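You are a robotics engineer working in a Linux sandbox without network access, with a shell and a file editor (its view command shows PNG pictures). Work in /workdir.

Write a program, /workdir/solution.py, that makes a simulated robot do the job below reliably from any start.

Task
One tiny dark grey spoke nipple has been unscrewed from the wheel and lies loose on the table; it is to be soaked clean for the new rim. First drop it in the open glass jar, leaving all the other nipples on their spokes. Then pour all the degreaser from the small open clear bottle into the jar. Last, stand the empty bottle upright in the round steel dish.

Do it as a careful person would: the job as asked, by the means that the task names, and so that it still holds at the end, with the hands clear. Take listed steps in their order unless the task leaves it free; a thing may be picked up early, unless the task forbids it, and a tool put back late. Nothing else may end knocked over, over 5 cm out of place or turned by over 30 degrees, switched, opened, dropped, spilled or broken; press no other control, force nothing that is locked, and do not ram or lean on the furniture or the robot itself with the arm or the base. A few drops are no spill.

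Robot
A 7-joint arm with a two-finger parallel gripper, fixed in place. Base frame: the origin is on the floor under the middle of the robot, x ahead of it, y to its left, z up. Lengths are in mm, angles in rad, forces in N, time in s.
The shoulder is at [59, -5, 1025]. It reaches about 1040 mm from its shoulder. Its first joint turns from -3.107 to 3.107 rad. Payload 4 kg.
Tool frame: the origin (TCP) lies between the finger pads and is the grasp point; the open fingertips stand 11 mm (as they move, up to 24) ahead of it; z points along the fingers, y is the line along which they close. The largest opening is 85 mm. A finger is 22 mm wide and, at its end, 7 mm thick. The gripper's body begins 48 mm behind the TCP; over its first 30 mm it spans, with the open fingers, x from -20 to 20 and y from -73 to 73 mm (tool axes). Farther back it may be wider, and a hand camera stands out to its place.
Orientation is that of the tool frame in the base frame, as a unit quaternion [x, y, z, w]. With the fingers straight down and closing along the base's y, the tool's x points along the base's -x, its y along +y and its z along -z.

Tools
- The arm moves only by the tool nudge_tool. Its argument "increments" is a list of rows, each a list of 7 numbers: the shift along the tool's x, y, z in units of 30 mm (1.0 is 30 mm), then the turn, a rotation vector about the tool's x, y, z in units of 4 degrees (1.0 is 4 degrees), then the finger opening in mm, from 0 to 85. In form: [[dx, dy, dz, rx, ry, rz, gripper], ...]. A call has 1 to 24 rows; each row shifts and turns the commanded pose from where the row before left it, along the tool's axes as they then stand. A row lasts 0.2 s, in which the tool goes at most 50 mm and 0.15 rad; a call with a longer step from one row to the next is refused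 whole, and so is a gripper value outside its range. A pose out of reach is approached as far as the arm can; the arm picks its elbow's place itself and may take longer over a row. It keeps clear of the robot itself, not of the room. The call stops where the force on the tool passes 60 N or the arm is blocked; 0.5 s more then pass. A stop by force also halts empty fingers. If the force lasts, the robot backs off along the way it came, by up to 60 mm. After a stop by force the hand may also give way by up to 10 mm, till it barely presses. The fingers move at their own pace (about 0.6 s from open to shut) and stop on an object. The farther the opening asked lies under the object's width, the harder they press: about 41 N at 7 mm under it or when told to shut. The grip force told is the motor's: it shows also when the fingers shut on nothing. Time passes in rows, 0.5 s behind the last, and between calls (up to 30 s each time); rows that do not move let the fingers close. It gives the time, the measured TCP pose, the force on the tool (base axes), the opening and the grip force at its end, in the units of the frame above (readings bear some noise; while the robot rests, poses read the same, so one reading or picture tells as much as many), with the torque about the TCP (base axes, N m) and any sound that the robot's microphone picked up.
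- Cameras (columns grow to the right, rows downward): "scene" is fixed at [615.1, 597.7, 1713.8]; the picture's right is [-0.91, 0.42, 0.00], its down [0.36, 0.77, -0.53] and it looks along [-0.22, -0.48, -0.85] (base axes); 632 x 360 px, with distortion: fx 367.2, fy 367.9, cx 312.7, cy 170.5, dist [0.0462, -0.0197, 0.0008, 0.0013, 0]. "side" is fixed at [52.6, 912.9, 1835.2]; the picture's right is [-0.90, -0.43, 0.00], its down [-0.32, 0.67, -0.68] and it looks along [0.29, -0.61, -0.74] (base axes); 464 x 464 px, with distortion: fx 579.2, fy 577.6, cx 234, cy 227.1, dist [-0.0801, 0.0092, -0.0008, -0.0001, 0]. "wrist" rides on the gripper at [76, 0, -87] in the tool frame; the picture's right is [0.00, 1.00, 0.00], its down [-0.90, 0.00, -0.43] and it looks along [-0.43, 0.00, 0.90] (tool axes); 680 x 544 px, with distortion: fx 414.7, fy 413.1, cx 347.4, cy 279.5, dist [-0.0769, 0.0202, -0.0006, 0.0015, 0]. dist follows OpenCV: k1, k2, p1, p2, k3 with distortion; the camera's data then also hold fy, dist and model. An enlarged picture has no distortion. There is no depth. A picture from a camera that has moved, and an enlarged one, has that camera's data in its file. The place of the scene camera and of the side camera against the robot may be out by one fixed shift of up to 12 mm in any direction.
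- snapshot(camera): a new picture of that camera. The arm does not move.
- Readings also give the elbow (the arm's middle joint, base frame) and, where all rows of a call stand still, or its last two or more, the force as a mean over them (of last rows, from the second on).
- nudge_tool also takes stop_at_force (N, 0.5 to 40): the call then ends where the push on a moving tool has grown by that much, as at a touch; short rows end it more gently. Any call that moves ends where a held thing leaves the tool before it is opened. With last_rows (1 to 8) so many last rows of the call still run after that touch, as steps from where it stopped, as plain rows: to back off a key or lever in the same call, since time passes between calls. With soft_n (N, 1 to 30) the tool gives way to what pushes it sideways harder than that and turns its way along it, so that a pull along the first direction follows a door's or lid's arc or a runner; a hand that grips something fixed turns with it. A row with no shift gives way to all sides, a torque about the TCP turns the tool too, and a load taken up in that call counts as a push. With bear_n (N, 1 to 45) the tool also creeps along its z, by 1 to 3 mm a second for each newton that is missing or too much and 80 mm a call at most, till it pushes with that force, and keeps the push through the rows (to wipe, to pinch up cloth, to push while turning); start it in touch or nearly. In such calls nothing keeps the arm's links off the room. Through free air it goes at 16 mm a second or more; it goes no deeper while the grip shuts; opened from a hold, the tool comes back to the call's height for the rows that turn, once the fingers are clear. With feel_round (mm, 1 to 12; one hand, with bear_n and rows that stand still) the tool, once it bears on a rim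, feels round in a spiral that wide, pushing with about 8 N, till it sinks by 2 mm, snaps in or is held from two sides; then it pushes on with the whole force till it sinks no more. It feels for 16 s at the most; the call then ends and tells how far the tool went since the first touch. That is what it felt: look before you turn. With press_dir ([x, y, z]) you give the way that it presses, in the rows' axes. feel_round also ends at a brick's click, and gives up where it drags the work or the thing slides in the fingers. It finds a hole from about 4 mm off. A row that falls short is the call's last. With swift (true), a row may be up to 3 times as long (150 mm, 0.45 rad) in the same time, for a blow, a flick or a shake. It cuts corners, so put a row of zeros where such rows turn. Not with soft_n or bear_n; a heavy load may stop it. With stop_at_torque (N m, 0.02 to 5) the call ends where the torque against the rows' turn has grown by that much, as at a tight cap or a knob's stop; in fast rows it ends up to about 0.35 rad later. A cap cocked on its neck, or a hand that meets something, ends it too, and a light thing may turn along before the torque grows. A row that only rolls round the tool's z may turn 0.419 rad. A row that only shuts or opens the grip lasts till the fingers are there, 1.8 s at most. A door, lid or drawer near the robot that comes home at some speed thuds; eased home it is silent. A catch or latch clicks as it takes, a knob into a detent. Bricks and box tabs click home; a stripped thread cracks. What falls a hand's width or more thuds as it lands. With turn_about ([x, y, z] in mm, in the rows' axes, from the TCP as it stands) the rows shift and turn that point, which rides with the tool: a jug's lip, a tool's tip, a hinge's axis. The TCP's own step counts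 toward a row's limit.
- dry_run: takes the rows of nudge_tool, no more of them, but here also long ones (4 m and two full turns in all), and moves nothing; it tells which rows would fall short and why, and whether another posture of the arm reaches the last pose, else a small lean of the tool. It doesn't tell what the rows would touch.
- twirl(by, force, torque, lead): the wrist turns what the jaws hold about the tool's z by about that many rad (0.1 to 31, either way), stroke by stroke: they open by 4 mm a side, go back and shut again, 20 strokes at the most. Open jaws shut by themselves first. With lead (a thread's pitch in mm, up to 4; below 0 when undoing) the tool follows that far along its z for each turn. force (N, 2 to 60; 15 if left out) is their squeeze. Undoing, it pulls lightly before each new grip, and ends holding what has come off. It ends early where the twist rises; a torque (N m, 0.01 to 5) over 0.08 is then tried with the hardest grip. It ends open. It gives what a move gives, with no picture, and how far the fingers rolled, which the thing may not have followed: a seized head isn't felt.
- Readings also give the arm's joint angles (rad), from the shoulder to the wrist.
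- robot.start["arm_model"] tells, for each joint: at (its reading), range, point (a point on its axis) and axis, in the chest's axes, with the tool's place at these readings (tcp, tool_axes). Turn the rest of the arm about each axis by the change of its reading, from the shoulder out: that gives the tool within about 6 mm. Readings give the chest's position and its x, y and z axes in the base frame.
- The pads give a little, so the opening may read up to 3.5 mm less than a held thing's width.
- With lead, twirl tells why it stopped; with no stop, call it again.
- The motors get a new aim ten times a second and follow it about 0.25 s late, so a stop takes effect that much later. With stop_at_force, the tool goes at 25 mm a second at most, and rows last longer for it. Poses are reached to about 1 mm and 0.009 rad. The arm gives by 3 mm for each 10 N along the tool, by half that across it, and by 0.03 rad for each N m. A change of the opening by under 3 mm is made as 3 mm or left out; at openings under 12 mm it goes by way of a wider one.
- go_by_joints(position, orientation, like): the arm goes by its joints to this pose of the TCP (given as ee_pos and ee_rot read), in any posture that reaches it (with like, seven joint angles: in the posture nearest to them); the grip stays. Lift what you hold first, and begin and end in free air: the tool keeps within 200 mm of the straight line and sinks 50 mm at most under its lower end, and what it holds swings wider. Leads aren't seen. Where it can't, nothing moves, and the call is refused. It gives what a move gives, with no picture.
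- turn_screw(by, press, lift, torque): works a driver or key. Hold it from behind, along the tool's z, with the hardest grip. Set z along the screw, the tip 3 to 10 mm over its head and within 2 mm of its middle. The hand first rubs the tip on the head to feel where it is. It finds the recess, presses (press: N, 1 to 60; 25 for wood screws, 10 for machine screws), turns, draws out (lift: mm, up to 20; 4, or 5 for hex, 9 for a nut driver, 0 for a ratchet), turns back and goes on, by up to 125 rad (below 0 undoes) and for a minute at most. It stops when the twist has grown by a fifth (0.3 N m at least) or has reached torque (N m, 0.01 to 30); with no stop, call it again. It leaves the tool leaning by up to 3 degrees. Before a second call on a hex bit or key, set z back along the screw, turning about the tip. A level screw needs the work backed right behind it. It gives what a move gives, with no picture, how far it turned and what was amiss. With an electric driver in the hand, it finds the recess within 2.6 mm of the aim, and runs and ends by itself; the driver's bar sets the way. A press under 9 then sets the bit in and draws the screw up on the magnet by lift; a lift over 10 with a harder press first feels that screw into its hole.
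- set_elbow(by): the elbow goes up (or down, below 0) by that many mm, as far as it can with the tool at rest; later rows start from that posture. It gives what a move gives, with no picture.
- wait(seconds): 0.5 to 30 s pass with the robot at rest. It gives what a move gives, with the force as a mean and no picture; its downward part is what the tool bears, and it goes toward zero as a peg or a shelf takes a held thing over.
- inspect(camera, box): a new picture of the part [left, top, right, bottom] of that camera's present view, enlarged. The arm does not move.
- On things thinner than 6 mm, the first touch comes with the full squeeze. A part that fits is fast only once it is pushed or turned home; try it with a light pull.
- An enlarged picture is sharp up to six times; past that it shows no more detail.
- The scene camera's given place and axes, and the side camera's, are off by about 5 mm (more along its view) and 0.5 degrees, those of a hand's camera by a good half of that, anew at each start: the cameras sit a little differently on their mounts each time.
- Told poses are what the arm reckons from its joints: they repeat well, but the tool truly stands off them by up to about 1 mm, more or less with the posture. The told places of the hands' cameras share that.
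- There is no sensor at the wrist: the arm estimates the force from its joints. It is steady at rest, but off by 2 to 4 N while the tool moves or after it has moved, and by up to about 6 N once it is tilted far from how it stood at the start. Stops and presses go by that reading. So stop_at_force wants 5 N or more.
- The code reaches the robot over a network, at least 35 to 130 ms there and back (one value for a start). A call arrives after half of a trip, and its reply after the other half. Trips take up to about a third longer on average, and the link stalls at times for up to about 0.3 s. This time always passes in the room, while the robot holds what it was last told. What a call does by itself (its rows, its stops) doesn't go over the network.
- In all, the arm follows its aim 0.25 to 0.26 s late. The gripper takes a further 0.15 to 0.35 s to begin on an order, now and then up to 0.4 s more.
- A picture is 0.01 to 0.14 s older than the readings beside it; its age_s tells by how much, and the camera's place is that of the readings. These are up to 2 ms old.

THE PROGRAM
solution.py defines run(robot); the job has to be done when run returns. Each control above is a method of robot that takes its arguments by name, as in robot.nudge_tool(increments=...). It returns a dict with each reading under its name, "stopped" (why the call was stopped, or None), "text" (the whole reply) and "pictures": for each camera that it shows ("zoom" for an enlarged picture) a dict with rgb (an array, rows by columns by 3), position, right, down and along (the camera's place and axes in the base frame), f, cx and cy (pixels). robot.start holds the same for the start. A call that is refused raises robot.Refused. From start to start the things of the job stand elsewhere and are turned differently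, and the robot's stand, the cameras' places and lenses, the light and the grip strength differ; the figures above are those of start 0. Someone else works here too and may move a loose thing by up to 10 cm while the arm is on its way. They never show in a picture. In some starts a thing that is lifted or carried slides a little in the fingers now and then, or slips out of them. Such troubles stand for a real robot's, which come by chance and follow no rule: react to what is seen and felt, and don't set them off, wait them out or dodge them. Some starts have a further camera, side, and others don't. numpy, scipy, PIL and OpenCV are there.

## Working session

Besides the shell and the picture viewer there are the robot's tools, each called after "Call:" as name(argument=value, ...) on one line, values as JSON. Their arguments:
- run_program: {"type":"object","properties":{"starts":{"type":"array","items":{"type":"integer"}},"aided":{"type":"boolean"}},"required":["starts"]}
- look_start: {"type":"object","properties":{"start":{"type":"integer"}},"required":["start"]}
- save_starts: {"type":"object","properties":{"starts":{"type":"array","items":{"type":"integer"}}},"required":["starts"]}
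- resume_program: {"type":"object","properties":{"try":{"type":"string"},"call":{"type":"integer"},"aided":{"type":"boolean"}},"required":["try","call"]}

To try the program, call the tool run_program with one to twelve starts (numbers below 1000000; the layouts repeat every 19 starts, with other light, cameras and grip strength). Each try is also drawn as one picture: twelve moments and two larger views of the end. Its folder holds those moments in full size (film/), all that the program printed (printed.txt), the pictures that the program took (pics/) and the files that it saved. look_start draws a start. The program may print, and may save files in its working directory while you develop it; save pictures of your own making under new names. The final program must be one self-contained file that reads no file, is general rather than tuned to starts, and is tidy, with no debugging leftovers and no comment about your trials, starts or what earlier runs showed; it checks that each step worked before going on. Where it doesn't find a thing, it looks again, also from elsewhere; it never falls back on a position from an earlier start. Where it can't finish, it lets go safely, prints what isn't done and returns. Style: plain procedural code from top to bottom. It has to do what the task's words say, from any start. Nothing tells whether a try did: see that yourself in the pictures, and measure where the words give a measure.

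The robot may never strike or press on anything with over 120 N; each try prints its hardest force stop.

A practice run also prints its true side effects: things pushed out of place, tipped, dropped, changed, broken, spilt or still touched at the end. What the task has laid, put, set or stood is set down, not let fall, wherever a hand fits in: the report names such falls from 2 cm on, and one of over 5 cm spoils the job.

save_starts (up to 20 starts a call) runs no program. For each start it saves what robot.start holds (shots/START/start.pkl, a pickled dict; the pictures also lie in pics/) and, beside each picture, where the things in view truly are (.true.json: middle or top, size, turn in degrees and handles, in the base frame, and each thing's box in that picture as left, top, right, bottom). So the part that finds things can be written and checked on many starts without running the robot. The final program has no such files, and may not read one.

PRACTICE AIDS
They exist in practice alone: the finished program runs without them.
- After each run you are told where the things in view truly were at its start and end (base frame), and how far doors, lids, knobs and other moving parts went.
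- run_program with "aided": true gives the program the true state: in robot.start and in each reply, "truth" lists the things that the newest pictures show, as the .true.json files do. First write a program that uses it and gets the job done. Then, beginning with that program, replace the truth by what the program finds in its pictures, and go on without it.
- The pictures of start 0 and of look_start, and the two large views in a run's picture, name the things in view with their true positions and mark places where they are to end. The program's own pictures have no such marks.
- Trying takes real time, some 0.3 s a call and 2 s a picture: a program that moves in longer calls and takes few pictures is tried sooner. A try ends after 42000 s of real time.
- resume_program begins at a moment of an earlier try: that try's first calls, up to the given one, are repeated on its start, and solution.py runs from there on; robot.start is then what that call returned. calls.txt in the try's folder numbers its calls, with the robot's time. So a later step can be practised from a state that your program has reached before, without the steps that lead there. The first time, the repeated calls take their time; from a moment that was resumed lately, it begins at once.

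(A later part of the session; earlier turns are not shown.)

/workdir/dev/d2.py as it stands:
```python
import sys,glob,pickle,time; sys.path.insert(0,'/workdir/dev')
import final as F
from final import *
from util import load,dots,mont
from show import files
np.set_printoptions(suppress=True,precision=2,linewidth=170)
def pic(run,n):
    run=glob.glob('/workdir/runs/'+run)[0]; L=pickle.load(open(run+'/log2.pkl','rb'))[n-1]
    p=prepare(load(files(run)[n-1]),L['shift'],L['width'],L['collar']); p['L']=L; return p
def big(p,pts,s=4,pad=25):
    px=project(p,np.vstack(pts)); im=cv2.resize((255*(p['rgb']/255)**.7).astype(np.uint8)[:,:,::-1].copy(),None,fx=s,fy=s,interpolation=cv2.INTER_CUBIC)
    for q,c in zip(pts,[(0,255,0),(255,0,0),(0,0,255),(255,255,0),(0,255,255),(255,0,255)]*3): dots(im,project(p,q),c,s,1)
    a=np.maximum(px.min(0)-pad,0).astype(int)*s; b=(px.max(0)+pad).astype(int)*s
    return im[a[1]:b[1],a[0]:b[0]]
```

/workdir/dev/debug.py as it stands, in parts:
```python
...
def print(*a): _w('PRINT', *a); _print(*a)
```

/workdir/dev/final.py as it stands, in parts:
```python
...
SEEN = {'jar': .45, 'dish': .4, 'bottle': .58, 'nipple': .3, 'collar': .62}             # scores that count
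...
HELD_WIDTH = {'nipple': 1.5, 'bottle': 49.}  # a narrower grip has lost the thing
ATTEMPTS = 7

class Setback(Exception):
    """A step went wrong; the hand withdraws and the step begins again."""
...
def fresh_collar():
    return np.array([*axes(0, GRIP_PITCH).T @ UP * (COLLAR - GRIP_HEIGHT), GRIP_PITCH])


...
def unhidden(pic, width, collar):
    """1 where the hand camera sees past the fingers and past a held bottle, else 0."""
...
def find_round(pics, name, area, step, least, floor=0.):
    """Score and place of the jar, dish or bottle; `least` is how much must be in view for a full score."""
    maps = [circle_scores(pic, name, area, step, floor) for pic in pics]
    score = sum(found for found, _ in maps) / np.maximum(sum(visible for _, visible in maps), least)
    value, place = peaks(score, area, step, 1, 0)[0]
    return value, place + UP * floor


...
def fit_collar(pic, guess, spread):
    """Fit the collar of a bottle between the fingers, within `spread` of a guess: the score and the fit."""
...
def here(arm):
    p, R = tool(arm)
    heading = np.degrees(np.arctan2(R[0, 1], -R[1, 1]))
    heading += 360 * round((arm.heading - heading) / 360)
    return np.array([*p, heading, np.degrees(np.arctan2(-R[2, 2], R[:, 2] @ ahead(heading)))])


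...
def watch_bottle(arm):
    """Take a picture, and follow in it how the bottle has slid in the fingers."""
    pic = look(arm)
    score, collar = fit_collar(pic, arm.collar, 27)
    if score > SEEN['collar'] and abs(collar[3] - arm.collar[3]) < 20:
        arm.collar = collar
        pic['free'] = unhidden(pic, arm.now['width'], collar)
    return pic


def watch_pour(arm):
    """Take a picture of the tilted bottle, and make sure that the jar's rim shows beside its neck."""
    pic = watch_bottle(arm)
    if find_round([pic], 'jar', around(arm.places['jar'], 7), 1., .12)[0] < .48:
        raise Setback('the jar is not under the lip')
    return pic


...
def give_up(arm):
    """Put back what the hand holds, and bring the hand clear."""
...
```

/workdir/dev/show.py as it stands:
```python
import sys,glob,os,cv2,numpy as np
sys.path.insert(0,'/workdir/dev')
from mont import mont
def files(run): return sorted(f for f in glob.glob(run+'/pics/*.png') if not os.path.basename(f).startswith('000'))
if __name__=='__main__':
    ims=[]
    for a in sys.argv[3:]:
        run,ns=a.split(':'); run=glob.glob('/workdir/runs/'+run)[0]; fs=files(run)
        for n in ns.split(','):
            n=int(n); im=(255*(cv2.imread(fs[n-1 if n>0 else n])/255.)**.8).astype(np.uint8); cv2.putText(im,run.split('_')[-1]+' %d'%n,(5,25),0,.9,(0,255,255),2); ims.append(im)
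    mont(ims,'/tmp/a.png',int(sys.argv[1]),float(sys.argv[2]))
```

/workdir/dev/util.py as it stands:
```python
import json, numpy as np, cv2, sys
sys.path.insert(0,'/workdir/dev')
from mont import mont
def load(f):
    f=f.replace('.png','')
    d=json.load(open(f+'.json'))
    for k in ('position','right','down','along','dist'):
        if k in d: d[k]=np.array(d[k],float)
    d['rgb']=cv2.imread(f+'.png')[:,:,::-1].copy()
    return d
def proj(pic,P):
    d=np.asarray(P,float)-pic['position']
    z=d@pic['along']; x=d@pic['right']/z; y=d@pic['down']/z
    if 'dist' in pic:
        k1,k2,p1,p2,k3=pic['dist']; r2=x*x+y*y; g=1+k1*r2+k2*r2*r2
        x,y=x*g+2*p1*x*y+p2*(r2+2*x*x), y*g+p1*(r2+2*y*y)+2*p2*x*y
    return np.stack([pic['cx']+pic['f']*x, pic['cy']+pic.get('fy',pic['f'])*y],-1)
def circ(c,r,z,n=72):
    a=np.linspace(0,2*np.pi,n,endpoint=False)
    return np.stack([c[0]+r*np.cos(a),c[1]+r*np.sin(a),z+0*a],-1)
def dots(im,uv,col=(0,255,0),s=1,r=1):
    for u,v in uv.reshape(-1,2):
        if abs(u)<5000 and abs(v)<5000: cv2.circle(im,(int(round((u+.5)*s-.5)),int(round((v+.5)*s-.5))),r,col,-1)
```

Call:
run_program(starts=[61,65,66,67])

```text
start 61: the program ran to its end; ended at 270 s after 145 calls; force stops 0; side effects: none; picture: runs/020_start61/film.png
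truly, at the start (base frame, mm): spoke nipple middle [558.0, 174.0, 757.0], turned -11.0 degrees; glass jar middle [477.0, -3.0, 801.0], turned -84.0 degrees; bottle of degreaser middle [422.0, -238.0, 829.0], turned -63.0 degrees; nipple dish top [422.0, 265.0, 764.0], turned -61.0 degrees
truly, at the end (base frame, mm): spoke nipple middle [558.0, 174.0, 757.0], turned -11.0 degrees; glass jar middle [477.0, -3.0, 801.0], turned -84.0 degrees; bottle of degreaser middle [429.0, 245.0, 843.0], turned 10.0 degrees; nipple dish top [425.0, 255.0, 764.0], turned -61.0 degrees; steel parts dish middle [425.0, 255.0, 771.0], turned -61.0 degrees; spoke 4 anticlockwise of the valve hole middle [778.0, 317.0, 867.0], turned to -0.0 degrees (shut 0.0, open 25.0); spoke 2 anticlockwise of the valve hole middle [777.0, 333.0, 862.0], turned to -0.0 degrees (shut 0.0, open 25.0); spoke 6 anticlockwise of the valve hole middle [805.0, 259.0, 867.0], turned to -0.0 degrees (shut 0.0, open 25.0); spoke 8 anticlockwise of the valve hole middle [818.0, 249.0, 868.0], turned to 0.0 degrees (shut 0.0, open 25.0); spoke 28 anticlockwise of the valve hole middle [803.0, 389.0, 846.0], turned to -0.0 degrees (shut 0.0, open 25.0); spoke 27 anticlockwise of the valve hole middle [793.0, 382.0, 822.0], turned to -0.0 degrees (shut 0.0, open 25.0)
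truly, parts that move: spoke 6 anticlockwise of the valve hole turns from 0 (shut) to 25 (open) degrees: -0 at the start, -0 to -0 on the way, -0 at the end; spoke 8 anticlockwise of the valve hole turns from 0 (shut) to 25 (open) degrees: 0 at the start, 0 to 0 on the way, 0 at the end; spoke 4 anticlockwise of the valve hole turns from 0 (shut) to 25 (open) degrees: -0 at the start, -0 to -0 on the way, -0 at the end; spoke 2 anticlockwise of the valve hole turns from 0 (shut) to 25 (open) degrees: -0 at the start, -0 to -0 on the way, -0 at the end; spoke 10 anticlockwise of the valve hole turns from 0 (shut) to 25 (open) degrees: 0 at the start, 0 to 0 on the way, 0 at the end; spoke 12 anticlockwise of the valve hole turns from 0 (shut) to 25 (open) degrees: 0 at the start, 0 to 0 on the way, 0 at the end; spoke 28 anticlockwise of the valve hole turns from 0 (shut) to 25 (open) degrees: -0 at the start, -0 to -0 on the way, -0 at the end; spoke 27 anticlockwise of the valve hole turns from 0 (shut) to 25 (open) degrees: -0 at the start, -0 to -0 on the way, -0 at the end
stand bottle in dish: the bottle did not come to stand as it should
stand bottle in dish: the bottle did not come to stand as it should
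stand bottle in dish: the bottle did not come to stand as it should
stand bottle in dish: the bottle did not come to stand as it should
stand bottle in dish: the bottle does not stand in the dish
Done: the nipple soaks in the jar and the empty bottle stands in the dish.

start 65: the program ran to its end; ended at 262 s after 144 calls; force stops 0; side effects: none; picture: runs/020_start65/film.png
truly, at the start (base frame, mm): spoke nipple middle [486.0, 221.0, 757.0], turned 156.0 degrees; glass jar middle [492.0, -23.0, 801.0], turned 19.0 degrees; bottle of degreaser middle [449.0, -266.0, 829.0], turned -147.0 degrees; nipple dish top [527.0, 555.0, 764.0], turned 33.0 degrees
truly, at the end (base frame, mm): spoke nipple middle [486.0, 221.0, 757.0], turned 156.0 degrees; glass jar middle [492.0, -23.0, 801.0], turned 19.0 degrees; bottle of degreaser middle [516.0, 551.0, 843.0], turned -101.0 degrees; nipple dish top [517.0, 554.0, 764.0], turned 33.0 degrees; steel parts dish middle [517.0, 554.0, 771.0], turned 33.0 degrees; spoke 2 anticlockwise of the valve hole middle [827.0, 333.0, 862.0], turned to -0.0 degrees (shut 0.0, open 25.0); spoke 4 anticlockwise of the valve hole middle [828.0, 317.0, 867.0], turned to -0.0 degrees (shut 0.0, open 25.0); spoke 1 anticlockwise of the valve hole middle [833.0, 369.0, 825.0], turned to -0.0 degrees (shut 0.0, open 25.0); spoke 28 anticlockwise of the valve hole middle [853.0, 389.0, 846.0], turned to -0.0 degrees (shut 0.0, open 25.0); spoke 27 anticlockwise of the valve hole middle [843.0, 382.0, 822.0], turned to -0.0 degrees (shut 0.0, open 25.0); spoke 3 anticlockwise of the valve hole middle [821.0, 308.0, 842.0], turned to -0.0 degrees (shut 0.0, open 25.0); spoke 26 anticlockwise of the valve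 hole middle [864.0, 398.0, 838.0], turned to -0.0 degrees (shut 0.0, open 25.0); spoke 5 anticlockwise of the valve hole middle [824.0, 292.0, 842.0], turned to 0.0 degrees (shut 0.0, open 25.0)
truly, parts that move: spoke 6 anticlockwise of the valve hole turns from 0 (shut) to 25 (open) degrees: -0 at the start, -0 to -0 on the way, -0 at the end; spoke 8 anticlockwise of the valve hole turns from 0 (shut) to 25 (open) degrees: 0 at the start, 0 to 0 on the way, 0 at the end; spoke 4 anticlockwise of the valve hole turns from 0 (shut) to 25 (open) degrees: -0 at the start, -0 to -0 on the way, -0 at the end; spoke 5 anticlockwise of the valve hole turns from 0 (shut) to 25 (open) degrees: 0 at the start, 0 to 0 on the way, 0 at the end; spoke 3 anticlockwise of the valve hole turns from 0 (shut) to 25 (open) degrees: -0 at the start, -0 to -0 on the way, -0 at the end; spoke 7 anticlockwise of the valve hole turns from 0 (shut) to 25 (open) degrees: 0 at the start, 0 to 0 on the way, 0 at the end; spoke 2 anticlockwise of the valve hole turns from 0 (shut) to 25 (open) degrees: -0 at the start, -0 to -0 on the way, -0 at the end; spoke 9 anticlockwise of the valve hole turns from 0 (shut) to 25 (open) degrees: 0 at the start, 0 to 0 on the way, 0 at the end
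stand bottle in dish: the bottle did not come to stand as it should
stand bottle in dish: the bottle did not come to stand as it should
stand bottle in dish: the bottle did not come to stand as it should
stand bottle in dish: the bottle did not come to stand as it should
stand bottle in dish: the bottle does not stand in the dish
Done: the nipple soaks in the jar and the empty bottle stands in the dish.

start 66: the program ran to its end; ended at 414 s after 225 calls; force stops 0; side effects: none; picture: runs/020_start66/film.png
truly, at the start (base frame, mm): spoke nipple middle [561.0, 185.0, 757.0], turned 43.0 degrees; glass jar middle [690.0, 67.0, 801.0], turned -31.0 degrees; bottle of degreaser middle [579.0, -98.0, 829.0], turned -151.0 degrees; nipple dish top [623.0, 290.0, 764.0], turned -93.0 degrees
truly, at the end (base frame, mm): spoke nipple middle [561.0, 185.0, 757.0], turned 43.0 degrees; glass jar middle [690.0, 67.0, 801.0], turned -31.0 degrees; bottle of degreaser middle [626.0, 314.0, 843.0], turned -145.0 degrees; nipple dish top [615.0, 286.0, 764.0], turned -91.0 degrees; steel parts dish middle [615.0, 286.0, 771.0], turned -91.0 degrees; spoke 4 anticlockwise of the valve hole middle [878.0, 417.0, 867.0], turned to -0.0 degrees (shut 0.0, open 25.0); spoke 5 anticlockwise of the valve hole middle [874.0, 392.0, 842.0], turned to 0.0 degrees (shut 0.0, open 25.0); spoke 3 anticlockwise of the valve hole middle [871.0, 408.0, 842.0], turned to -0.0 degrees (shut 0.0, open 25.0); spoke 2 anticlockwise of the valve hole middle [877.0, 433.0, 862.0], turned to -0.0 degrees (shut 0.0, open 25.0); spoke 6 anticlockwise of the valve hole middle [905.0, 359.0, 867.0], turned to -0.0 degrees (shut 0.0, open 25.0); spoke 8 anticlockwise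 of the valve hole middle [918.0, 349.0, 868.0], turned to 0.0 degrees (shut 0.0, open 25.0); spoke 7 anticlockwise of the valve hole middle [914.0, 342.0, 842.0], turned to 0.0 degrees (shut 0.0, open 25.0); spoke 9 anticlockwise of the valve hole middle [928.0, 334.0, 836.0], turned to 0.0 degrees (shut 0.0, open 25.0); spoke 1 anticlockwise of the valve hole middle [883.0, 469.0, 825.0], turned to -0.0 degrees (shut 0.0, open 25.0); spoke 27 anticlockwise of the valve hole middle [893.0, 482.0, 822.0], turned to -0.0 degrees (shut 0.0, open 25.0); spoke 28 anticlockwise of the valve hole middle [903.0, 489.0, 846.0], turned to -0.0 degrees (shut 0.0, open 25.0)
truly, parts that move: spoke 4 anticlockwise of the valve hole turns from 0 (shut) to 25 (open) degrees: -0 at the start, -0 to -0 on the way, -0 at the end; spoke 5 anticlockwise of the valve hole turns from 0 (shut) to 25 (open) degrees: 0 at the start, 0 to 0 on the way, 0 at the end; spoke 3 anticlockwise of the valve hole turns from 0 (shut) to 25 (open) degrees: -0 at the start, -0 to -0 on the way, -0 at the end; spoke 2 anticlockwise of the valve hole turns from 0 (shut) to 25 (open) degrees: -0 at the start, -0 to -0 on the way, -0 at the end; spoke 6 anticlockwise of the valve hole turns from 0 (shut) to 25 (open) degrees: -0 at the start, -0 to -0 on the way, -0 at the end; spoke 8 anticlockwise of the valve hole turns from 0 (shut) to 25 (open) degrees: 0 at the start, 0 to 0 on the way, 0 at the end; spoke 7 anticlockwise of the valve hole turns from 0 (shut) to 25 (open) degrees: 0 at the start, 0 to 0 on the way, 0 at the end; spoke 9 anticlockwise of the valve hole turns from 0 (shut) to 25 (open) degrees: 0 at the start, 0 to 0 on the way, 0 at the end
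pour degreaser: the bottle is not in the fingers
pour degreaser: the bottle slid in the fingers
pour degreaser: the jar is not under the lip
pour degreaser: the jar is not under the lip
pour degreaser: the bottle slid in the fingers
stand bottle in dish: the bottle did not come to stand as it should
stand bottle in dish: the bottle did not come to stand as it should
stand bottle in dish: the bottle did not come to stand as it should
stand bottle in dish: the bottle did not come to stand as it should
Done: the nipple soaks in the jar and the empty bottle stands in the dish.

start 67: the program ran to its end; ended at 261 s after 145 calls; force stops 0; side effects: none; picture: runs/020_start67/film.png
truly, at the start (base frame, mm): spoke nipple middle [422.0, 181.0, 757.0], turned -122.0 degrees; glass jar middle [502.0, 81.0, 801.0], turned 55.0 degrees; bottle of degreaser middle [509.0, -102.0, 829.0], turned -122.0 degrees; nipple dish top [549.0, 455.0, 764.0], turned -61.0 degrees
truly, at the end (base frame, mm): spoke nipple middle [422.0, 181.0, 757.0], turned -122.0 degrees; glass jar middle [502.0, 81.0, 801.0], turned 55.0 degrees; bottle of degreaser middle [546.0, 444.0, 843.0], turned -109.0 degrees; nipple dish top [548.0, 453.0, 764.0], turned -55.0 degrees; steel parts dish middle [548.0, 453.0, 771.0], turned -55.0 degrees; spoke nipple middle [763.0, 390.0, 875.0], turned 37.0 degrees; spoke nipple middle [761.0, 459.0, 863.0], turned 43.0 degrees; spoke nipple middle [774.0, 356.0, 878.0], turned 32.0 degrees; spoke 4 anticlockwise of the valve hole middle [828.0, 417.0, 867.0], turned to -0.0 degrees (shut 0.0, open 25.0); spoke 2 anticlockwise of the valve hole middle [827.0, 433.0, 862.0], turned to -0.0 degrees (shut 0.0, open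 25.0); spoke 3 anticlockwise of the valve hole middle [821.0, 408.0, 842.0], turned to -0.0 degrees (shut 0.0, open 25.0); spoke 5 anticlockwise of the valve hole middle [824.0, 392.0, 842.0], turned to 0.0 degrees (shut 0.0, open 25.0); spoke 6 anticlockwise of the valve hole middle [855.0, 359.0, 867.0], turned to -0.0 degrees (shut 0.0, open 25.0); spoke 28 anticlockwise of the valve hole middle [853.0, 489.0, 846.0], turned to -0.0 degrees (shut 0.0, open 25.0); spoke nipple middle [847.0, 281.0, 870.0], turned 22.0 degrees; spoke 27 anticlockwise of the valve hole middle [843.0, 482.0, 822.0], turned to -0.0 degrees (shut 0.0, open 25.0)
truly, parts that move: kitchen scale tare button slides from 0 (shut) to 2 (open) mm: -0 at the start, -0 to -0 on the way, -0 at the end; spoke 6 anticlockwise of the valve hole turns from 0 (shut) to 25 (open) degrees: -0 at the start, -0 to -0 on the way, -0 at the end; spoke 8 anticlockwise of the valve hole turns from 0 (shut) to 25 (open) degrees: 0 at the start, 0 to 0 on the way, 0 at the end; spoke 7 anticlockwise of the valve hole turns from 0 (shut) to 25 (open) degrees: 0 at the start, 0 to 0 on the way, 0 at the end; spoke 5 anticlockwise of the valve hole turns from 0 (shut) to 25 (open) degrees: 0 at the start, 0 to 0 on the way, 0 at the end; spoke 9 anticlockwise of the valve hole turns from 0 (shut) to 25 (open) degrees: 0 at the start, 0 to 0 on the way, 0 at the end; spoke 4 anticlockwise of the valve hole turns from 0 (shut) to 25 (open) degrees: -0 at the start, -0 to -0 on the way, -0 at the end; spoke 2 anticlockwise of the valve hole turns from 0 (shut) to 25 (open) degrees: -0 at the start, -0 to -0 on the way, -0 at the end
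stand bottle in dish: the bottle did not come to stand as it should
stand bottle in dish: the bottle did not come to stand as it should
stand bottle in dish: the bottle did not come to stand as it should
stand bottle in dish: the bottle did not come to stand as it should
stand bottle in dish: the bottle does not stand in the dish
Done: the nipple soaks in the jar and the empty bottle stands in the dish.
```

```bash
cd /workdir; sed 's/ q \[.*\] w/ w/' runs/020_start66/dbg.txt | awk '/grip 45/{g=1} /BUMP dish/{exit} g' | grep -v "round dish\|best_head\|round bottle" | awk '/^ pic/{printf "#%s ", $2; next} {print}' | cut -c1-130 | sed 's/  */ /g'
```

```text
grip 45 55.5
mv [578.8,-97.8,843,64.2,22] e1.0 t58 w 55.5 
#16 fit_collar (0.935,[58.1,0.2,-21.8,22.7])
grip 85 85.1
mv [578.8,-97.8,953,64.2,22] e23.2 t61 w 85.1 SETBACK the bottle is not in the fingers 
PRINT pour degreaser: the bottle is not in the fingers
mv [548.6,-159.2,958.3,64.3,22.4] e1.2 t63 w 85.1 
mv [581.4,265.7,974.9,27,72] e1.2 t67 w 85.1 
#17 round jar (0.449,[690,65,750])
mv [642.1,60.1,976.9,5.9,72] e0.7 t70 w 85.1 
#18 round jar (0.845,[690,66,750])
mv [544,-90.3,1028.6,-10.6,88] e1.9 t72 w 85.1 
#19 round jar (0.774,[690,66,750])
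mv [540.2,-160.8,978,64.2,22] e0.7 t79 w 85.1 
#20 mv [541.2,-159.8,856,64.2,22] e1.1 t83 w 85.1 
#21 mv [573.7,-93.8,828,64.2,22] e0.7 t85 w 85.1 
#22 fit_collar (0.931,[58.2,-0.8,-25.9,21.2])
grip 45 54.3
mv [573.7,-93.8,843,64.2,22] e0.8 t88 w 54.3 
#23 fit_collar (0.936,[57.6,-0.3,-23.8,22])
mv [573.7,-93.8,953,64.2,22] e1.1 t90 w 54.3 
#24 fit_collar (0.946,[28.7,0.1,-6.6,23.6])
mv [571.3,-98.7,906.6,64.2,23.6] e0.9 t93 w 54.3 
#25 fit_collar (0.947,[28.9,0.1,-6.9,23.8])
mv [571.3,-98.5,853.3,64.2,23.8] e6.0 t98 w 54.3 True [-1,-1.2,0.7]
#26 fit_collar (0.953,[28.4,-0,-6.2,23.8])
grip 85 84.7
mv [541.9,-160.7,889.4,64.4,23.8] e1.2 t102 w 84.7 
mv [541,-160.4,955,64.4,23.8] e0.4 t104 w 84.7 
PRINT pour degreaser: the bottle slid in the fingers
mv [581.4,264.7,974.9,26.9,72] e1.7 t107 w 84.7 
#27 round jar (0.507,[690,65,750])
mv [642.1,60.1,976.9,5.9,72] e1.6 t110 w 84.7 
#28 round jar (0.844,[690,66,750])
mv [539.7,-87.3,1028.6,-10.3,88] e2.1 t112 w 84.7 
#29 round jar (0.744,[690,66,750])
mv [540.6,-163.5,978,63.9,22] e0.7 t119 w 84.7 
#30 mv [540.6,-163.5,856,63.9,22] e0.8 t122 w 84.7 
#31 mv [572.4,-99.7,828,63.9,22] e0.5 t124 w 84.7 
#32 fit_collar (0.937,[58.3,-0.3,-24.1,20.6])
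grip 45 54.0
mv [572.4,-99.7,843,63.9,22] e1.0 t127 w 54.0 
#33 fit_collar (0.939,[57.5,0.1,-21.4,22.2])
mv [572.4,-99.7,953,63.9,22] e0.4 t130 w 54.0 
#34 fit_collar (0.921,[57.4,0.1,-21.2,22.3])
mv [506.2,25.4,1035.4,66,50.3] e1.3 t133 w 54.0 
#35 fit_collar (0.899,[57.5,0.1,-21.4,22.6])
 round jar (0.769,[691,67,750])
mv [611,-10.9,951.2,90.1,67.6] e0.7 t137 w 54.3 
#36 fit_collar (0.886,[51.9,-0.2,-25.4,31.3])
 round jar (0.784,[690,66,750])
mv [690.2,-11.2,897.8,90,76.3] e0.7 t142 w 54.3 
#37 fit_collar (0.936,[46.9,-0.1,-30.2,38.3])
 round jar (0.801,[690,67,750])
 bottle_tint -0.0263
mv [694.4,-17.8,890.2,93,98.3] e0.9 t150 w 54.3 
#38 fit_collar (0.893,[47.4,-0.1,-31,37])
 round jar (0.819,[691,68,750])
mv [699.2,-21,890.5,96,112] e1.1 t155 w 54.3 
#39 fit_collar (0.915,[46.4,-0,-29.9,35.1])
 round jar (0.779,[690,67,750])
mv [703.2,-17.7,894.2,99,125.1] e1.4 t160 w 54.3 
#40 fit_collar (0.744,[46.1,-0.1,-29.3,45.2])
 round jar (0.647,[690,66,750])
mv [704.9,-3.6,910.4,102,150.2] e0.4 t169 w 54.3 
#41 fit_collar (0.474,[46.1,0,-29.5,36.2])
 round jar (0.258,[691,70,750])
PRINT pour degreaser: the jar is not under the lip
mv [706.4,-11.7,963.7,102.3,90.2] e0.7 t174 w 54.3 
mv [546.5,94.1,1045.9,66,73.2] e0.7 t177 w 54.3 
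#42 fit_collar (0.925,[46.6,-0.1,-30.2,34.9])
 round jar (0.743,[691,66,750])
mv [611.1,-7.4,955,90,79.9] e1.4 t181 w 54.3 
#43 fit_collar (0.946,[46.4,-0.1,-29.9,35.9])
 round jar (0.778,[691,67,750])
mv [691.2,-6.9,897.9,90.1,80.9] e1.0 t186 w 54.3 
#44 fit_collar (0.886,[47,-0.4,-30.2,35.9])
 round jar (0.824,[690,67,750])
mv [695.8,-15.9,888.2,93.1,95.9] e0.6 t192 w 54.3 
#45 fit_collar (0.941,[46.5,-0.1,-30.2,35.3])
 round jar (0.832,[690,66,750])
mv [700.2,-18.6,889.3,96.1,110.3] e0.8 t197 w 54.3 
#46 fit_collar (0.914,[46.3,-0.1,-29.9,35.9])
 round jar (0.751,[690,67,750])
mv [704.4,-16.5,895,99.1,125.9] e0.1 t202 w 54.3 
#47 fit_collar (0.899,[46.2,-0.1,-29.5,36])
 round jar (0.771,[690,67,750])
mv [706.8,-6.1,900,102.1,141] e1.0 t208 w 54.3 
#48 fit_collar (0.79,[46.2,-0.2,-29.7,36.5])
 round jar (0.433,[691,67,750])
PRINT pour degreaser: the jar is not under the lip
mv [705.9,-5.9,956.7,102,81.5] e0.8 t213 w 54.3 
mv [535.2,68.6,1039.9,66.1,64.5] e0.3 t216 w 54.3 
#49 fit_collar (0.931,[46.8,0,-29.9,38.5])
 round jar (0.755,[690,66,750])
mv [570,-104.7,960.3,64,38.5] e0.5 t220 w 54.3 
#50 fit_collar (0.932,[46.5,-0.1,-29.7,39.1])
mv [569.8,-105.3,880.7,64,39.1] e0.6 t223 w 54.3 
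#51 fit_collar (0.942,[46.3,-0.1,-29.6,39.8])
mv [569.5,-105.9,827.9,64,39.8] e6.8 t228 w 54.3 True [-0.5,-2.6,-0.2]
#52 fit_collar (0.946,[46.4,-0.1,-29.7,39])
grip 85 85.1
mv [544.1,-157,882.7,63.9,39.7] e0.2 t233 w 85.1 
mv [544,-157,955,63.9,39.7] e0.4 t234 w 85.1 
PRINT pour degreaser: the bottle slid in the fingers
mv [579.4,265.6,974.9,27.1,72] e1.4 t237 w 85.1 
#53 round jar (0.36,[690,65,750])
mv [642.1,61,976.9,6,72] e1.4 t240 w 85.1 
#54 round jar (0.813,[690,66,750])
mv [537,-93.8,1028.6,-11.1,88] e1.3 t242 w 85.1 
#55 round jar (0.644,[690,67,750])
mv [533.1,-176.5,978,62.2,22] e1.1 t249 w 85.1 
#56 mv [532.1,-175.5,856,62.2,22] e0.8 t252 w 85.1 
#57 mv [565.7,-113.6,828,62.2,22] e0.6 t254 w 85.1 
#58 fit_collar (0.907,[58.5,0.4,-22.7,22.4])
grip 45 54.3
mv [565.7,-113.6,843,62.2,22] e0.7 t257 w 55.1 
#59 fit_collar (0.905,[58.1,-0.1,-21.7,22.6])
mv [565.7,-113.6,953,62.2,22] e0.9 t260 w 54.3 
#60 fit_collar (0.905,[57.9,-0,-21.2,22.9])
mv [507.6,27.8,1035.4,66.1,50.9] e0.7 t263 w 54.3 
#61 fit_collar (0.891,[58.1,0,-21.7,22.5])
 round jar (0.725,[691,67,750])
mv [611.1,-11.3,950.6,90.1,67.5] e1.0 t267 w 54.3 
#62 fit_collar (0.832,[58,-0.2,-21.6,22.3])
 round jar (0.763,[690,66,750])
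mv [690.1,-12,892.5,90,67.3] e1.2 t272 w 54.3 
#63 fit_collar (0.808,[57.8,-0.2,-21.1,23.2])
 round jar (0.796,[690,66,750])
mv [694.8,-22,885.6,93,83.2] e1.4 t277 w 54.3 
#64 fit_collar (0.744,[57.5,0.2,-20.8,22.7])
 round jar (0.847,[690,68,750])
mv [699.4,-25.3,888.6,96,97.7] e1.0 t283 w 54.3 
#65 fit_collar (0.714,[57.6,0.1,-21.2,21.7])
 round jar (0.83,[690,66,750])
mv [704.1,-23.8,893.6,99,111.7] e1.1 t288 w 54.3 
#66 fit_collar (0.724,[57.2,-0.3,-19.4,22.5])
 round jar (0.764,[690,67,750])
mv [706.9,-12.2,902,102,127.5] e0.8 t294 w 54.3 
#67 fit_collar (0.719,[56.8,0.1,-20.4,20.9])
 round jar (0.789,[690,66,750])
mv [707.2,1.4,913.3,105,140.9] e1.1 t299 w 54.3 
mv [705.3,18.7,927.3,108,155.9] e1.1 t304 w 54.3 
mv [689.9,-10.3,892.9,90,65.9] e0.5 t314 w 54.3 
#68 fit_collar (0.812,[57.8,-0.3,-20.8,23.7])
 bottle_tint -0.126
mv [689.8,-12.3,952.5,90.2,68.7] e0.6 t316 w 54.3 
mv [437.4,173.9,1035.5,87.4,51.7] e1.7 t319 w 54.0 
#69 fit_collar (0.862,[50.3,-0.1,-22.9,26.8])
 round jar (0.151,[601,168,750])
```

```bash
cd /workdir; python3 - <<'E'
p='dev/final.py'; s=open(p).read()
def rep(a,b):
    global s
    assert s.count(a)==1,(s.count(a),a); s=s.replace(a,b)
rep("""    score, collar = fit_collar(pic, arm.collar, 27)
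    if score > SEEN['collar'] and abs(collar[3] - arm.collar[3]) < 20:
        arm.collar = collar
        pic['free'] = unhidden(pic, arm.now['width'], collar)
    return pic
""","""    for spread in (27, 42):
        score, collar = fit_collar(pic, arm.collar, spread)
        if score > SEEN['collar'] and abs(collar[3] - arm.collar[3]) < 30:
            turn = 2 + 1.5 * np.linalg.norm((collar - arm.collar)[:3])       # a turn about the pads moves the collar
            arm.collar = np.array([*collar[:3], np.clip(collar[3], arm.collar[3] - turn, arm.collar[3] + turn)])
            pic['free'] = unhidden(pic, arm.now['width'], arm.collar)
            break
    return pic
""")
rep('''    """Take a picture of the tilted bottle, and make sure that the jar's rim shows beside its neck."""
    pic = watch_bottle(arm)
    if find_round(''','''    """Take a picture of the tilted bottle. As long as the jar's rim can show beside its neck, it must."""
    pic = watch_bottle(arm)
    if here(arm)[4] < 130 and find_round(''')
rep("ATTEMPTS = 7","ATTEMPTS = 10")
open(p,'w').write(s)
E
awk 'length>120{print FILENAME": "FNR}' dev/final.py
cat > /tmp/t5.py <<'E'
import sys; sys.path.insert(0,'/workdir/dev')
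from d2 import *
for run,n,g in (('020_start66',24,fresh_collar()+[10,0,-5,0]),('020_start66',41,None),('018_start62',93,None),('020_start66',67,None),('020_start66',65,None),('020_start66',17,fresh_collar()),('020_start66',21,fresh_collar())):
    p=pic(run,n); g=p['L']['collar'] if g is None else g
    for sp in (27,42):
        t=time.time(); print(run,n,sp,g,fit_collar(p,g,sp),round(time.time()-t,2))
E
python3 /tmp/t5.py
```

```text
020_start66 24 27 [ 67.95   0.   -28.41  22.  ] (np.float64(0.5547078993343593), array([ 37.83,  -0.29, -15.42,  59.69])) 0.68
020_start66 24 42 [ 67.95   0.   -28.41  22.  ] (np.float64(0.9464488703750081), array([28.96,  0.14, -7.  , 22.38])) 1.06
020_start66 41 27 [ 46.12  -0.13 -29.33  45.21] (np.float64(0.47359819873425585), array([ 46.14,   0.  , -29.47,  36.22])) 0.49
020_start66 41 42 [ 46.12  -0.13 -29.33  45.21] (np.float64(0.47359819873425585), array([ 46.14,   0.  , -29.47,  36.22])) 1.04
018_start62 93 27 [ 39.6    0.16 -40.53  59.44] (np.float64(0.471690370880592), array([ 39.32,   0.38, -41.55,  70.84])) 0.49
018_start62 93 42 [ 39.6    0.16 -40.53  59.44] (np.float64(0.471690370880592), array([ 39.32,   0.38, -41.55,  70.84])) 0.88
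020_start66 67 27 [ 57.24  -0.27 -19.43  22.52] (np.float64(0.718686270407581), array([ 56.79,   0.1 , -20.4 ,  20.87])) 0.49
020_start66 67 42 [ 57.24  -0.27 -19.43  22.52] (np.float64(0.718686270407581), array([ 56.79,   0.1 , -20.4 ,  20.87])) 1.1
020_start66 65 27 [ 57.53   0.17 -20.79  22.72] (np.float64(0.7144298224974334), array([ 57.63,   0.12, -21.21,  21.67])) 0.47
020_start66 65 42 [ 57.53   0.17 -20.79  22.72] (np.float64(0.7144298224974334), array([ 57.63,   0.12, -21.21,  21.67])) 1.2
020_start66 17 27 [ 57.95   0.   -23.41  22.  ] (np.float64(0.3946821748749585), array([ 58.02,   1.37, -29.21,  30.58])) 0.5
020_start66 17 42 [ 57.95   0.   -23.41  22.  ] (np.float64(0.3946821748749585), array([ 58.02,   1.37, -29.21,  30.58])) 1.03
020_start66 21 27 [ 57.95   0.   -23.41  22.  ] (np.float64(0.46794802458141), array([46.79, -0.2 , -2.04, 27.21])) 0.46
020_start66 21 42 [ 57.95   0.   -23.41  22.  ] (np.float64(0.46794802458141), array([46.79, -0.2 , -2.04, 27.21])) 0.83
```

```bash
cd /workdir; python3 - <<'E'
p='dev/final.py'; s=open(p).read()
def rep(a,b):
    global s
    assert s.count(a)==1,(s.count(a),a); s=s.replace(a,b)
rep("""    for spread in (27, 42):
        score, collar = fit_collar(pic, arm.collar, spread)
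        if score > SEEN['collar'] and abs(collar[3] - arm.collar[3]) < 30:
            turn = 2 + 1.5 * np.linalg.norm((collar - arm.collar)[:3])       # a turn about the pads moves the collar
            arm.collar = np.array([*collar[:3], np.clip(collar[3], arm.collar[3] - turn, arm.collar[3] + turn)])
            pic['free'] = unhidden(pic, arm.now['width'], arm.collar)
            break
    return pic
""","""    score, collar = fit_collar(pic, arm.collar, 42)
    if score > SEEN['collar'] and abs(collar[3] - arm.collar[3]) < 30:
        turn = 2 + 1.5 * np.linalg.norm((collar - arm.collar)[:3])       # a turn about the pads moves the collar
        arm.collar = np.array([*collar[:3], np.clip(collar[3], arm.collar[3] - turn, arm.collar[3] + turn)])
        pic['free'] = unhidden(pic, arm.now['width'], arm.collar)
    return pic
""")
open(p,'w').write(s)
E
cat > dev/hook_give.py <<'E'

# ---- dev hook: give up with the nipple, then with the tilted bottle, then go on
_n = {'jar': 0, 'wp': 0}; _exp = expect; _wp = watch_pour
def expect(arm, pic, name):
    if arm.holding == 'nipple' and not _n['jar']:
        _n['jar'] = 1; give_up(arm); raise Setback('FORCED give-up with nipple')
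    _exp(arm, pic, name)
def watch_pour(arm):
    pic = _wp(arm); _n['wp'] += 1
    if _n['wp'] == 2:
        give_up(arm); raise Setback('FORCED give-up with bottle')
    return pic
E
cat dev/final.py dev/debug.py dev/hook_give.py > solution.py
```

```text
(no output)
```

Call:
run_program(starts=[66,68,69])

```text
start 66: the program ran to its end; ended at 297 s after 172 calls; force stops 0; side effects: none; picture: runs/021_start66/film.png
truly, at the start (base frame, mm): spoke nipple middle [561.0, 185.0, 757.0], turned 43.0 degrees; glass jar middle [690.0, 67.0, 801.0], turned -31.0 degrees; bottle of degreaser middle [579.0, -98.0, 829.0], turned -151.0 degrees; nipple dish top [623.0, 290.0, 764.0], turned -93.0 degrees
truly, at the end (base frame, mm): spoke nipple middle [689.0, 66.0, 761.0], turned -62.0 degrees; glass jar middle [690.0, 67.0, 801.0], turned -31.0 degrees; bottle of degreaser middle [622.0, 283.0, 843.0], turned -142.0 degrees; nipple dish top [623.0, 290.0, 764.0], turned -93.0 degrees; steel parts dish middle [623.0, 290.0, 771.0], turned -93.0 degrees; spoke 5 anticlockwise of the valve hole middle [874.0, 392.0, 842.0], turned to 0.0 degrees (shut 0.0, open 25.0); spoke 4 anticlockwise of the valve hole middle [878.0, 417.0, 867.0], turned to -0.0 degrees (shut 0.0, open 25.0); spoke 3 anticlockwise of the valve hole middle [871.0, 408.0, 842.0], turned to -0.0 degrees (shut 0.0, open 25.0); spoke 6 anticlockwise of the valve hole middle [905.0, 359.0, 867.0], turned to -0.0 degrees (shut 0.0, open 25.0); spoke 2 anticlockwise of the valve hole middle [877.0, 433.0, 862.0], turned to -0.0 degrees (shut 0.0, open 25.0); spoke 8 anticlockwise of the valve hole middle [918.0, 349.0, 868.0], turned to 0.0 degrees (shut 0.0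, open 25.0); spoke 7 anticlockwise of the valve hole middle [914.0, 342.0, 842.0], turned to 0.0 degrees (shut 0.0, open 25.0); spoke 9 anticlockwise of the valve hole middle [928.0, 334.0, 836.0], turned to 0.0 degrees (shut 0.0, open 25.0); spoke 1 anticlockwise of the valve hole middle [883.0, 469.0, 825.0], turned to -0.0 degrees (shut 0.0, open 25.0); spoke 27 anticlockwise of the valve hole middle [893.0, 482.0, 822.0], turned to -0.0 degrees (shut 0.0, open 25.0); spoke 28 anticlockwise of the valve hole middle [903.0, 489.0, 846.0], turned to -0.0 degrees (shut 0.0, open 25.0)
truly, parts that move: spoke 4 anticlockwise of the valve hole turns from 0 (shut) to 25 (open) degrees: -0 at the start, -0 to -0 on the way, -0 at the end; spoke 5 anticlockwise of the valve hole turns from 0 (shut) to 25 (open) degrees: 0 at the start, 0 to 0 on the way, 0 at the end; spoke 3 anticlockwise of the valve hole turns from 0 (shut) to 25 (open) degrees: -0 at the start, -0 to -0 on the way, -0 at the end; spoke 2 anticlockwise of the valve hole turns from 0 (shut) to 25 (open) degrees: -0 at the start, -0 to -0 on the way, -0 at the end; spoke 6 anticlockwise of the valve hole turns from 0 (shut) to 25 (open) degrees: -0 at the start, -0 to -0 on the way, -0 at the end; spoke 8 anticlockwise of the valve hole turns from 0 (shut) to 25 (open) degrees: 0 at the start, 0 to 0 on the way, 0 at the end; spoke 7 anticlockwise of the valve hole turns from 0 (shut) to 25 (open) degrees: 0 at the start, 0 to 0 on the way, 0 at the end; spoke 9 anticlockwise of the valve hole turns from 0 (shut) to 25 (open) degrees: 0 at the start, 0 to 0 on the way, 0 at the end
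put nipple in jar: FORCED give-up with nipple
pour degreaser: FORCED give-up with bottle
Done: the nipple soaks in the jar and the empty bottle stands in the dish.

start 68: the program ran to its end; ended at 294 s after 171 calls; force stops 0; side effects: none; picture: runs/021_start68/film.png
truly, at the start (base frame, mm): glass jar middle [697.0, -62.0, 801.0], turned 62.0 degrees; bottle of degreaser middle [574.0, -160.0, 829.0], turned 114.0 degrees; nipple dish top [568.0, 487.0, 764.0], turned 37.0 degrees
truly, at the end (base frame, mm): spoke nipple middle [732.0, -46.0, 756.0], turned -29.0 degrees; glass jar middle [697.0, -62.0, 801.0], turned 62.0 degrees; bottle of degreaser middle [570.0, 479.0, 843.0], turned 154.0 degrees; nipple dish top [568.0, 487.0, 764.0], turned 37.0 degrees; steel parts dish middle [568.0, 487.0, 771.0], turned 37.0 degrees; spoke nipple middle [821.0, 392.0, 853.0], turned 23.0 degrees; spoke 2 anticlockwise of the valve hole middle [877.0, 333.0, 862.0], turned to -0.0 degrees (shut 0.0, open 25.0); spoke 4 anticlockwise of the valve hole middle [878.0, 317.0, 867.0], turned to -0.0 degrees (shut 0.0, open 25.0); spoke 3 anticlockwise of the valve hole middle [871.0, 308.0, 842.0], turned to -0.0 degrees (shut 0.0, open 25.0); spoke 1 anticlockwise of the valve hole middle [883.0, 369.0, 825.0], turned to -0.0 degrees (shut 0.0, open 25.0); spoke 28 anticlockwise of the valve hole middle [903.0, 389.0, 846.0], turned to -0.0 degrees (shut 0.0, open 25.0); spoke 5 anticlockwise of the valve hole middle [874.0, 292.0, 842.0], turned to 0.0 degrees (shut 0.0, open 25.0); spoke 27 anticlockwise of the valve hole middle [893.0, 382.0, 822.0], turned to -0.0 degrees (shut 0.0, open 25.0); spoke 26 anticlockwise of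 the valve hole middle [914.0, 398.0, 838.0], turned to -0.0 degrees (shut 0.0, open 25.0); spoke 6 anticlockwise of the valve hole middle [905.0, 259.0, 867.0], turned to -0.0 degrees (shut 0.0, open 25.0)
truly, parts that move: spoke 6 anticlockwise of the valve hole turns from 0 (shut) to 25 (open) degrees: -0 at the start, -0 to -0 on the way, -0 at the end; spoke 5 anticlockwise of the valve hole turns from 0 (shut) to 25 (open) degrees: 0 at the start, 0 to 0 on the way, 0 at the end; spoke 4 anticlockwise of the valve hole turns from 0 (shut) to 25 (open) degrees: -0 at the start, -0 to -0 on the way, -0 at the end; spoke 8 anticlockwise of the valve hole turns from 0 (shut) to 25 (open) degrees: 0 at the start, 0 to 0 on the way, 0 at the end; spoke 3 anticlockwise of the valve hole turns from 0 (shut) to 25 (open) degrees: -0 at the start, -0 to -0 on the way, -0 at the end; spoke 2 anticlockwise of the valve hole turns from 0 (shut) to 25 (open) degrees: -0 at the start, -0 to -0 on the way, -0 at the end; spoke 7 anticlockwise of the valve hole turns from 0 (shut) to 25 (open) degrees: 0 at the start, 0 to 0 on the way, 0 at the end; spoke 9 anticlockwise of the valve hole turns from 0 (shut) to 25 (open) degrees: 0 at the start, 0 to 0 on the way, 0 at the end
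put nipple in jar: FORCED give-up with nipple
pour degreaser: FORCED give-up with bottle
Done: the nipple soaks in the jar and the empty bottle stands in the dish.

start 69: the program ran to its end; ended at 294 s after 171 calls; force stops 0; side effects: none; picture: runs/021_start69/film.png
truly, at the start (base frame, mm): glass jar middle [506.0, 51.0, 801.0], turned -6.0 degrees; bottle of degreaser middle [611.0, 2.0, 829.0], turned 180.0 degrees; nipple dish top [584.0, 447.0, 764.0], turned -90.0 degrees
truly, at the end (base frame, mm): spoke nipple middle [523.0, 33.0, 757.0], turned -116.0 degrees; glass jar middle [506.0, 51.0, 801.0], turned -6.0 degrees; bottle of degreaser middle [584.0, 440.0, 843.0], turned -169.0 degrees; nipple dish top [584.0, 447.0, 764.0], turned -90.0 degrees; steel parts dish middle [584.0, 447.0, 771.0], turned -90.0 degrees; spoke 2 anticlockwise of the valve hole middle [877.0, 383.0, 862.0], turned to -0.0 degrees (shut 0.0, open 25.0); spoke 4 anticlockwise of the valve hole middle [878.0, 367.0, 867.0], turned to -0.0 degrees (shut 0.0, open 25.0); spoke 3 anticlockwise of the valve hole middle [871.0, 358.0, 842.0], turned to -0.0 degrees (shut 0.0, open 25.0); spoke 5 anticlockwise of the valve hole middle [874.0, 342.0, 842.0], turned to 0.0 degrees (shut 0.0, open 25.0); spoke 1 anticlockwise of the valve hole middle [883.0, 419.0, 825.0], turned to -0.0 degrees (shut 0.0, open 25.0); spoke 28 anticlockwise of the valve hole middle [903.0, 439.0, 846.0], turned to -0.0 degrees (shut 0.0, open 25.0); spoke 27 anticlockwise of the valve hole middle [893.0, 432.0, 822.0], turned to -0.0 degrees (shut 0.0, open 25.0); spoke 6 anticlockwise of the valve hole middle [905.0, 309.0, 867.0], turned to -0.0 degrees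 (shut 0.0, open 25.0); spoke 26 anticlockwise of the valve hole middle [914.0, 448.0, 838.0], turned to -0.0 degrees (shut 0.0, open 25.0); spoke 8 anticlockwise of the valve hole middle [918.0, 299.0, 868.0], turned to 0.0 degrees (shut 0.0, open 25.0); spoke 7 anticlockwise of the valve hole middle [914.0, 292.0, 842.0], turned to 0.0 degrees (shut 0.0, open 25.0)
truly, parts that move: spoke 4 anticlockwise of the valve hole turns from 0 (shut) to 25 (open) degrees: -0 at the start, -0 to -0 on the way, -0 at the end; spoke 2 anticlockwise of the valve hole turns from 0 (shut) to 25 (open) degrees: -0 at the start, -0 to -0 on the way, -0 at the end; spoke 3 anticlockwise of the valve hole turns from 0 (shut) to 25 (open) degrees: -0 at the start, -0 to -0 on the way, -0 at the end; spoke 5 anticlockwise of the valve hole turns from 0 (shut) to 25 (open) degrees: 0 at the start, 0 to 0 on the way, 0 at the end; spoke 6 anticlockwise of the valve hole turns from 0 (shut) to 25 (open) degrees: -0 at the start, -0 to -0 on the way, -0 at the end; spoke 8 anticlockwise of the valve hole turns from 0 (shut) to 25 (open) degrees: 0 at the start, 0 to 0 on the way, 0 at the end; spoke 1 anticlockwise of the valve hole turns from 0 (shut) to 25 (open) degrees: -0 at the start, -0 to -0 on the way, -0 at the end; spoke 27 anticlockwise of the valve hole turns from 0 (shut) to 25 (open) degrees: -0 at the start, -0 to -0 on the way, -0 at the end
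put nipple in jar: FORCED give-up with nipple
pour degreaser: FORCED give-up with bottle
Done: the nipple soaks in the jar and the empty bottle stands in the dish.
```

```bash
cd /workdir; cp dev/final.py solution.py; cp dev/final.py dev/final_v4.py; python3 -c "import solution"; grep -n "open(\|truth\|pickle\|dbg" solution.py; wc -l solution.py
```

```text
951 solution.py
```

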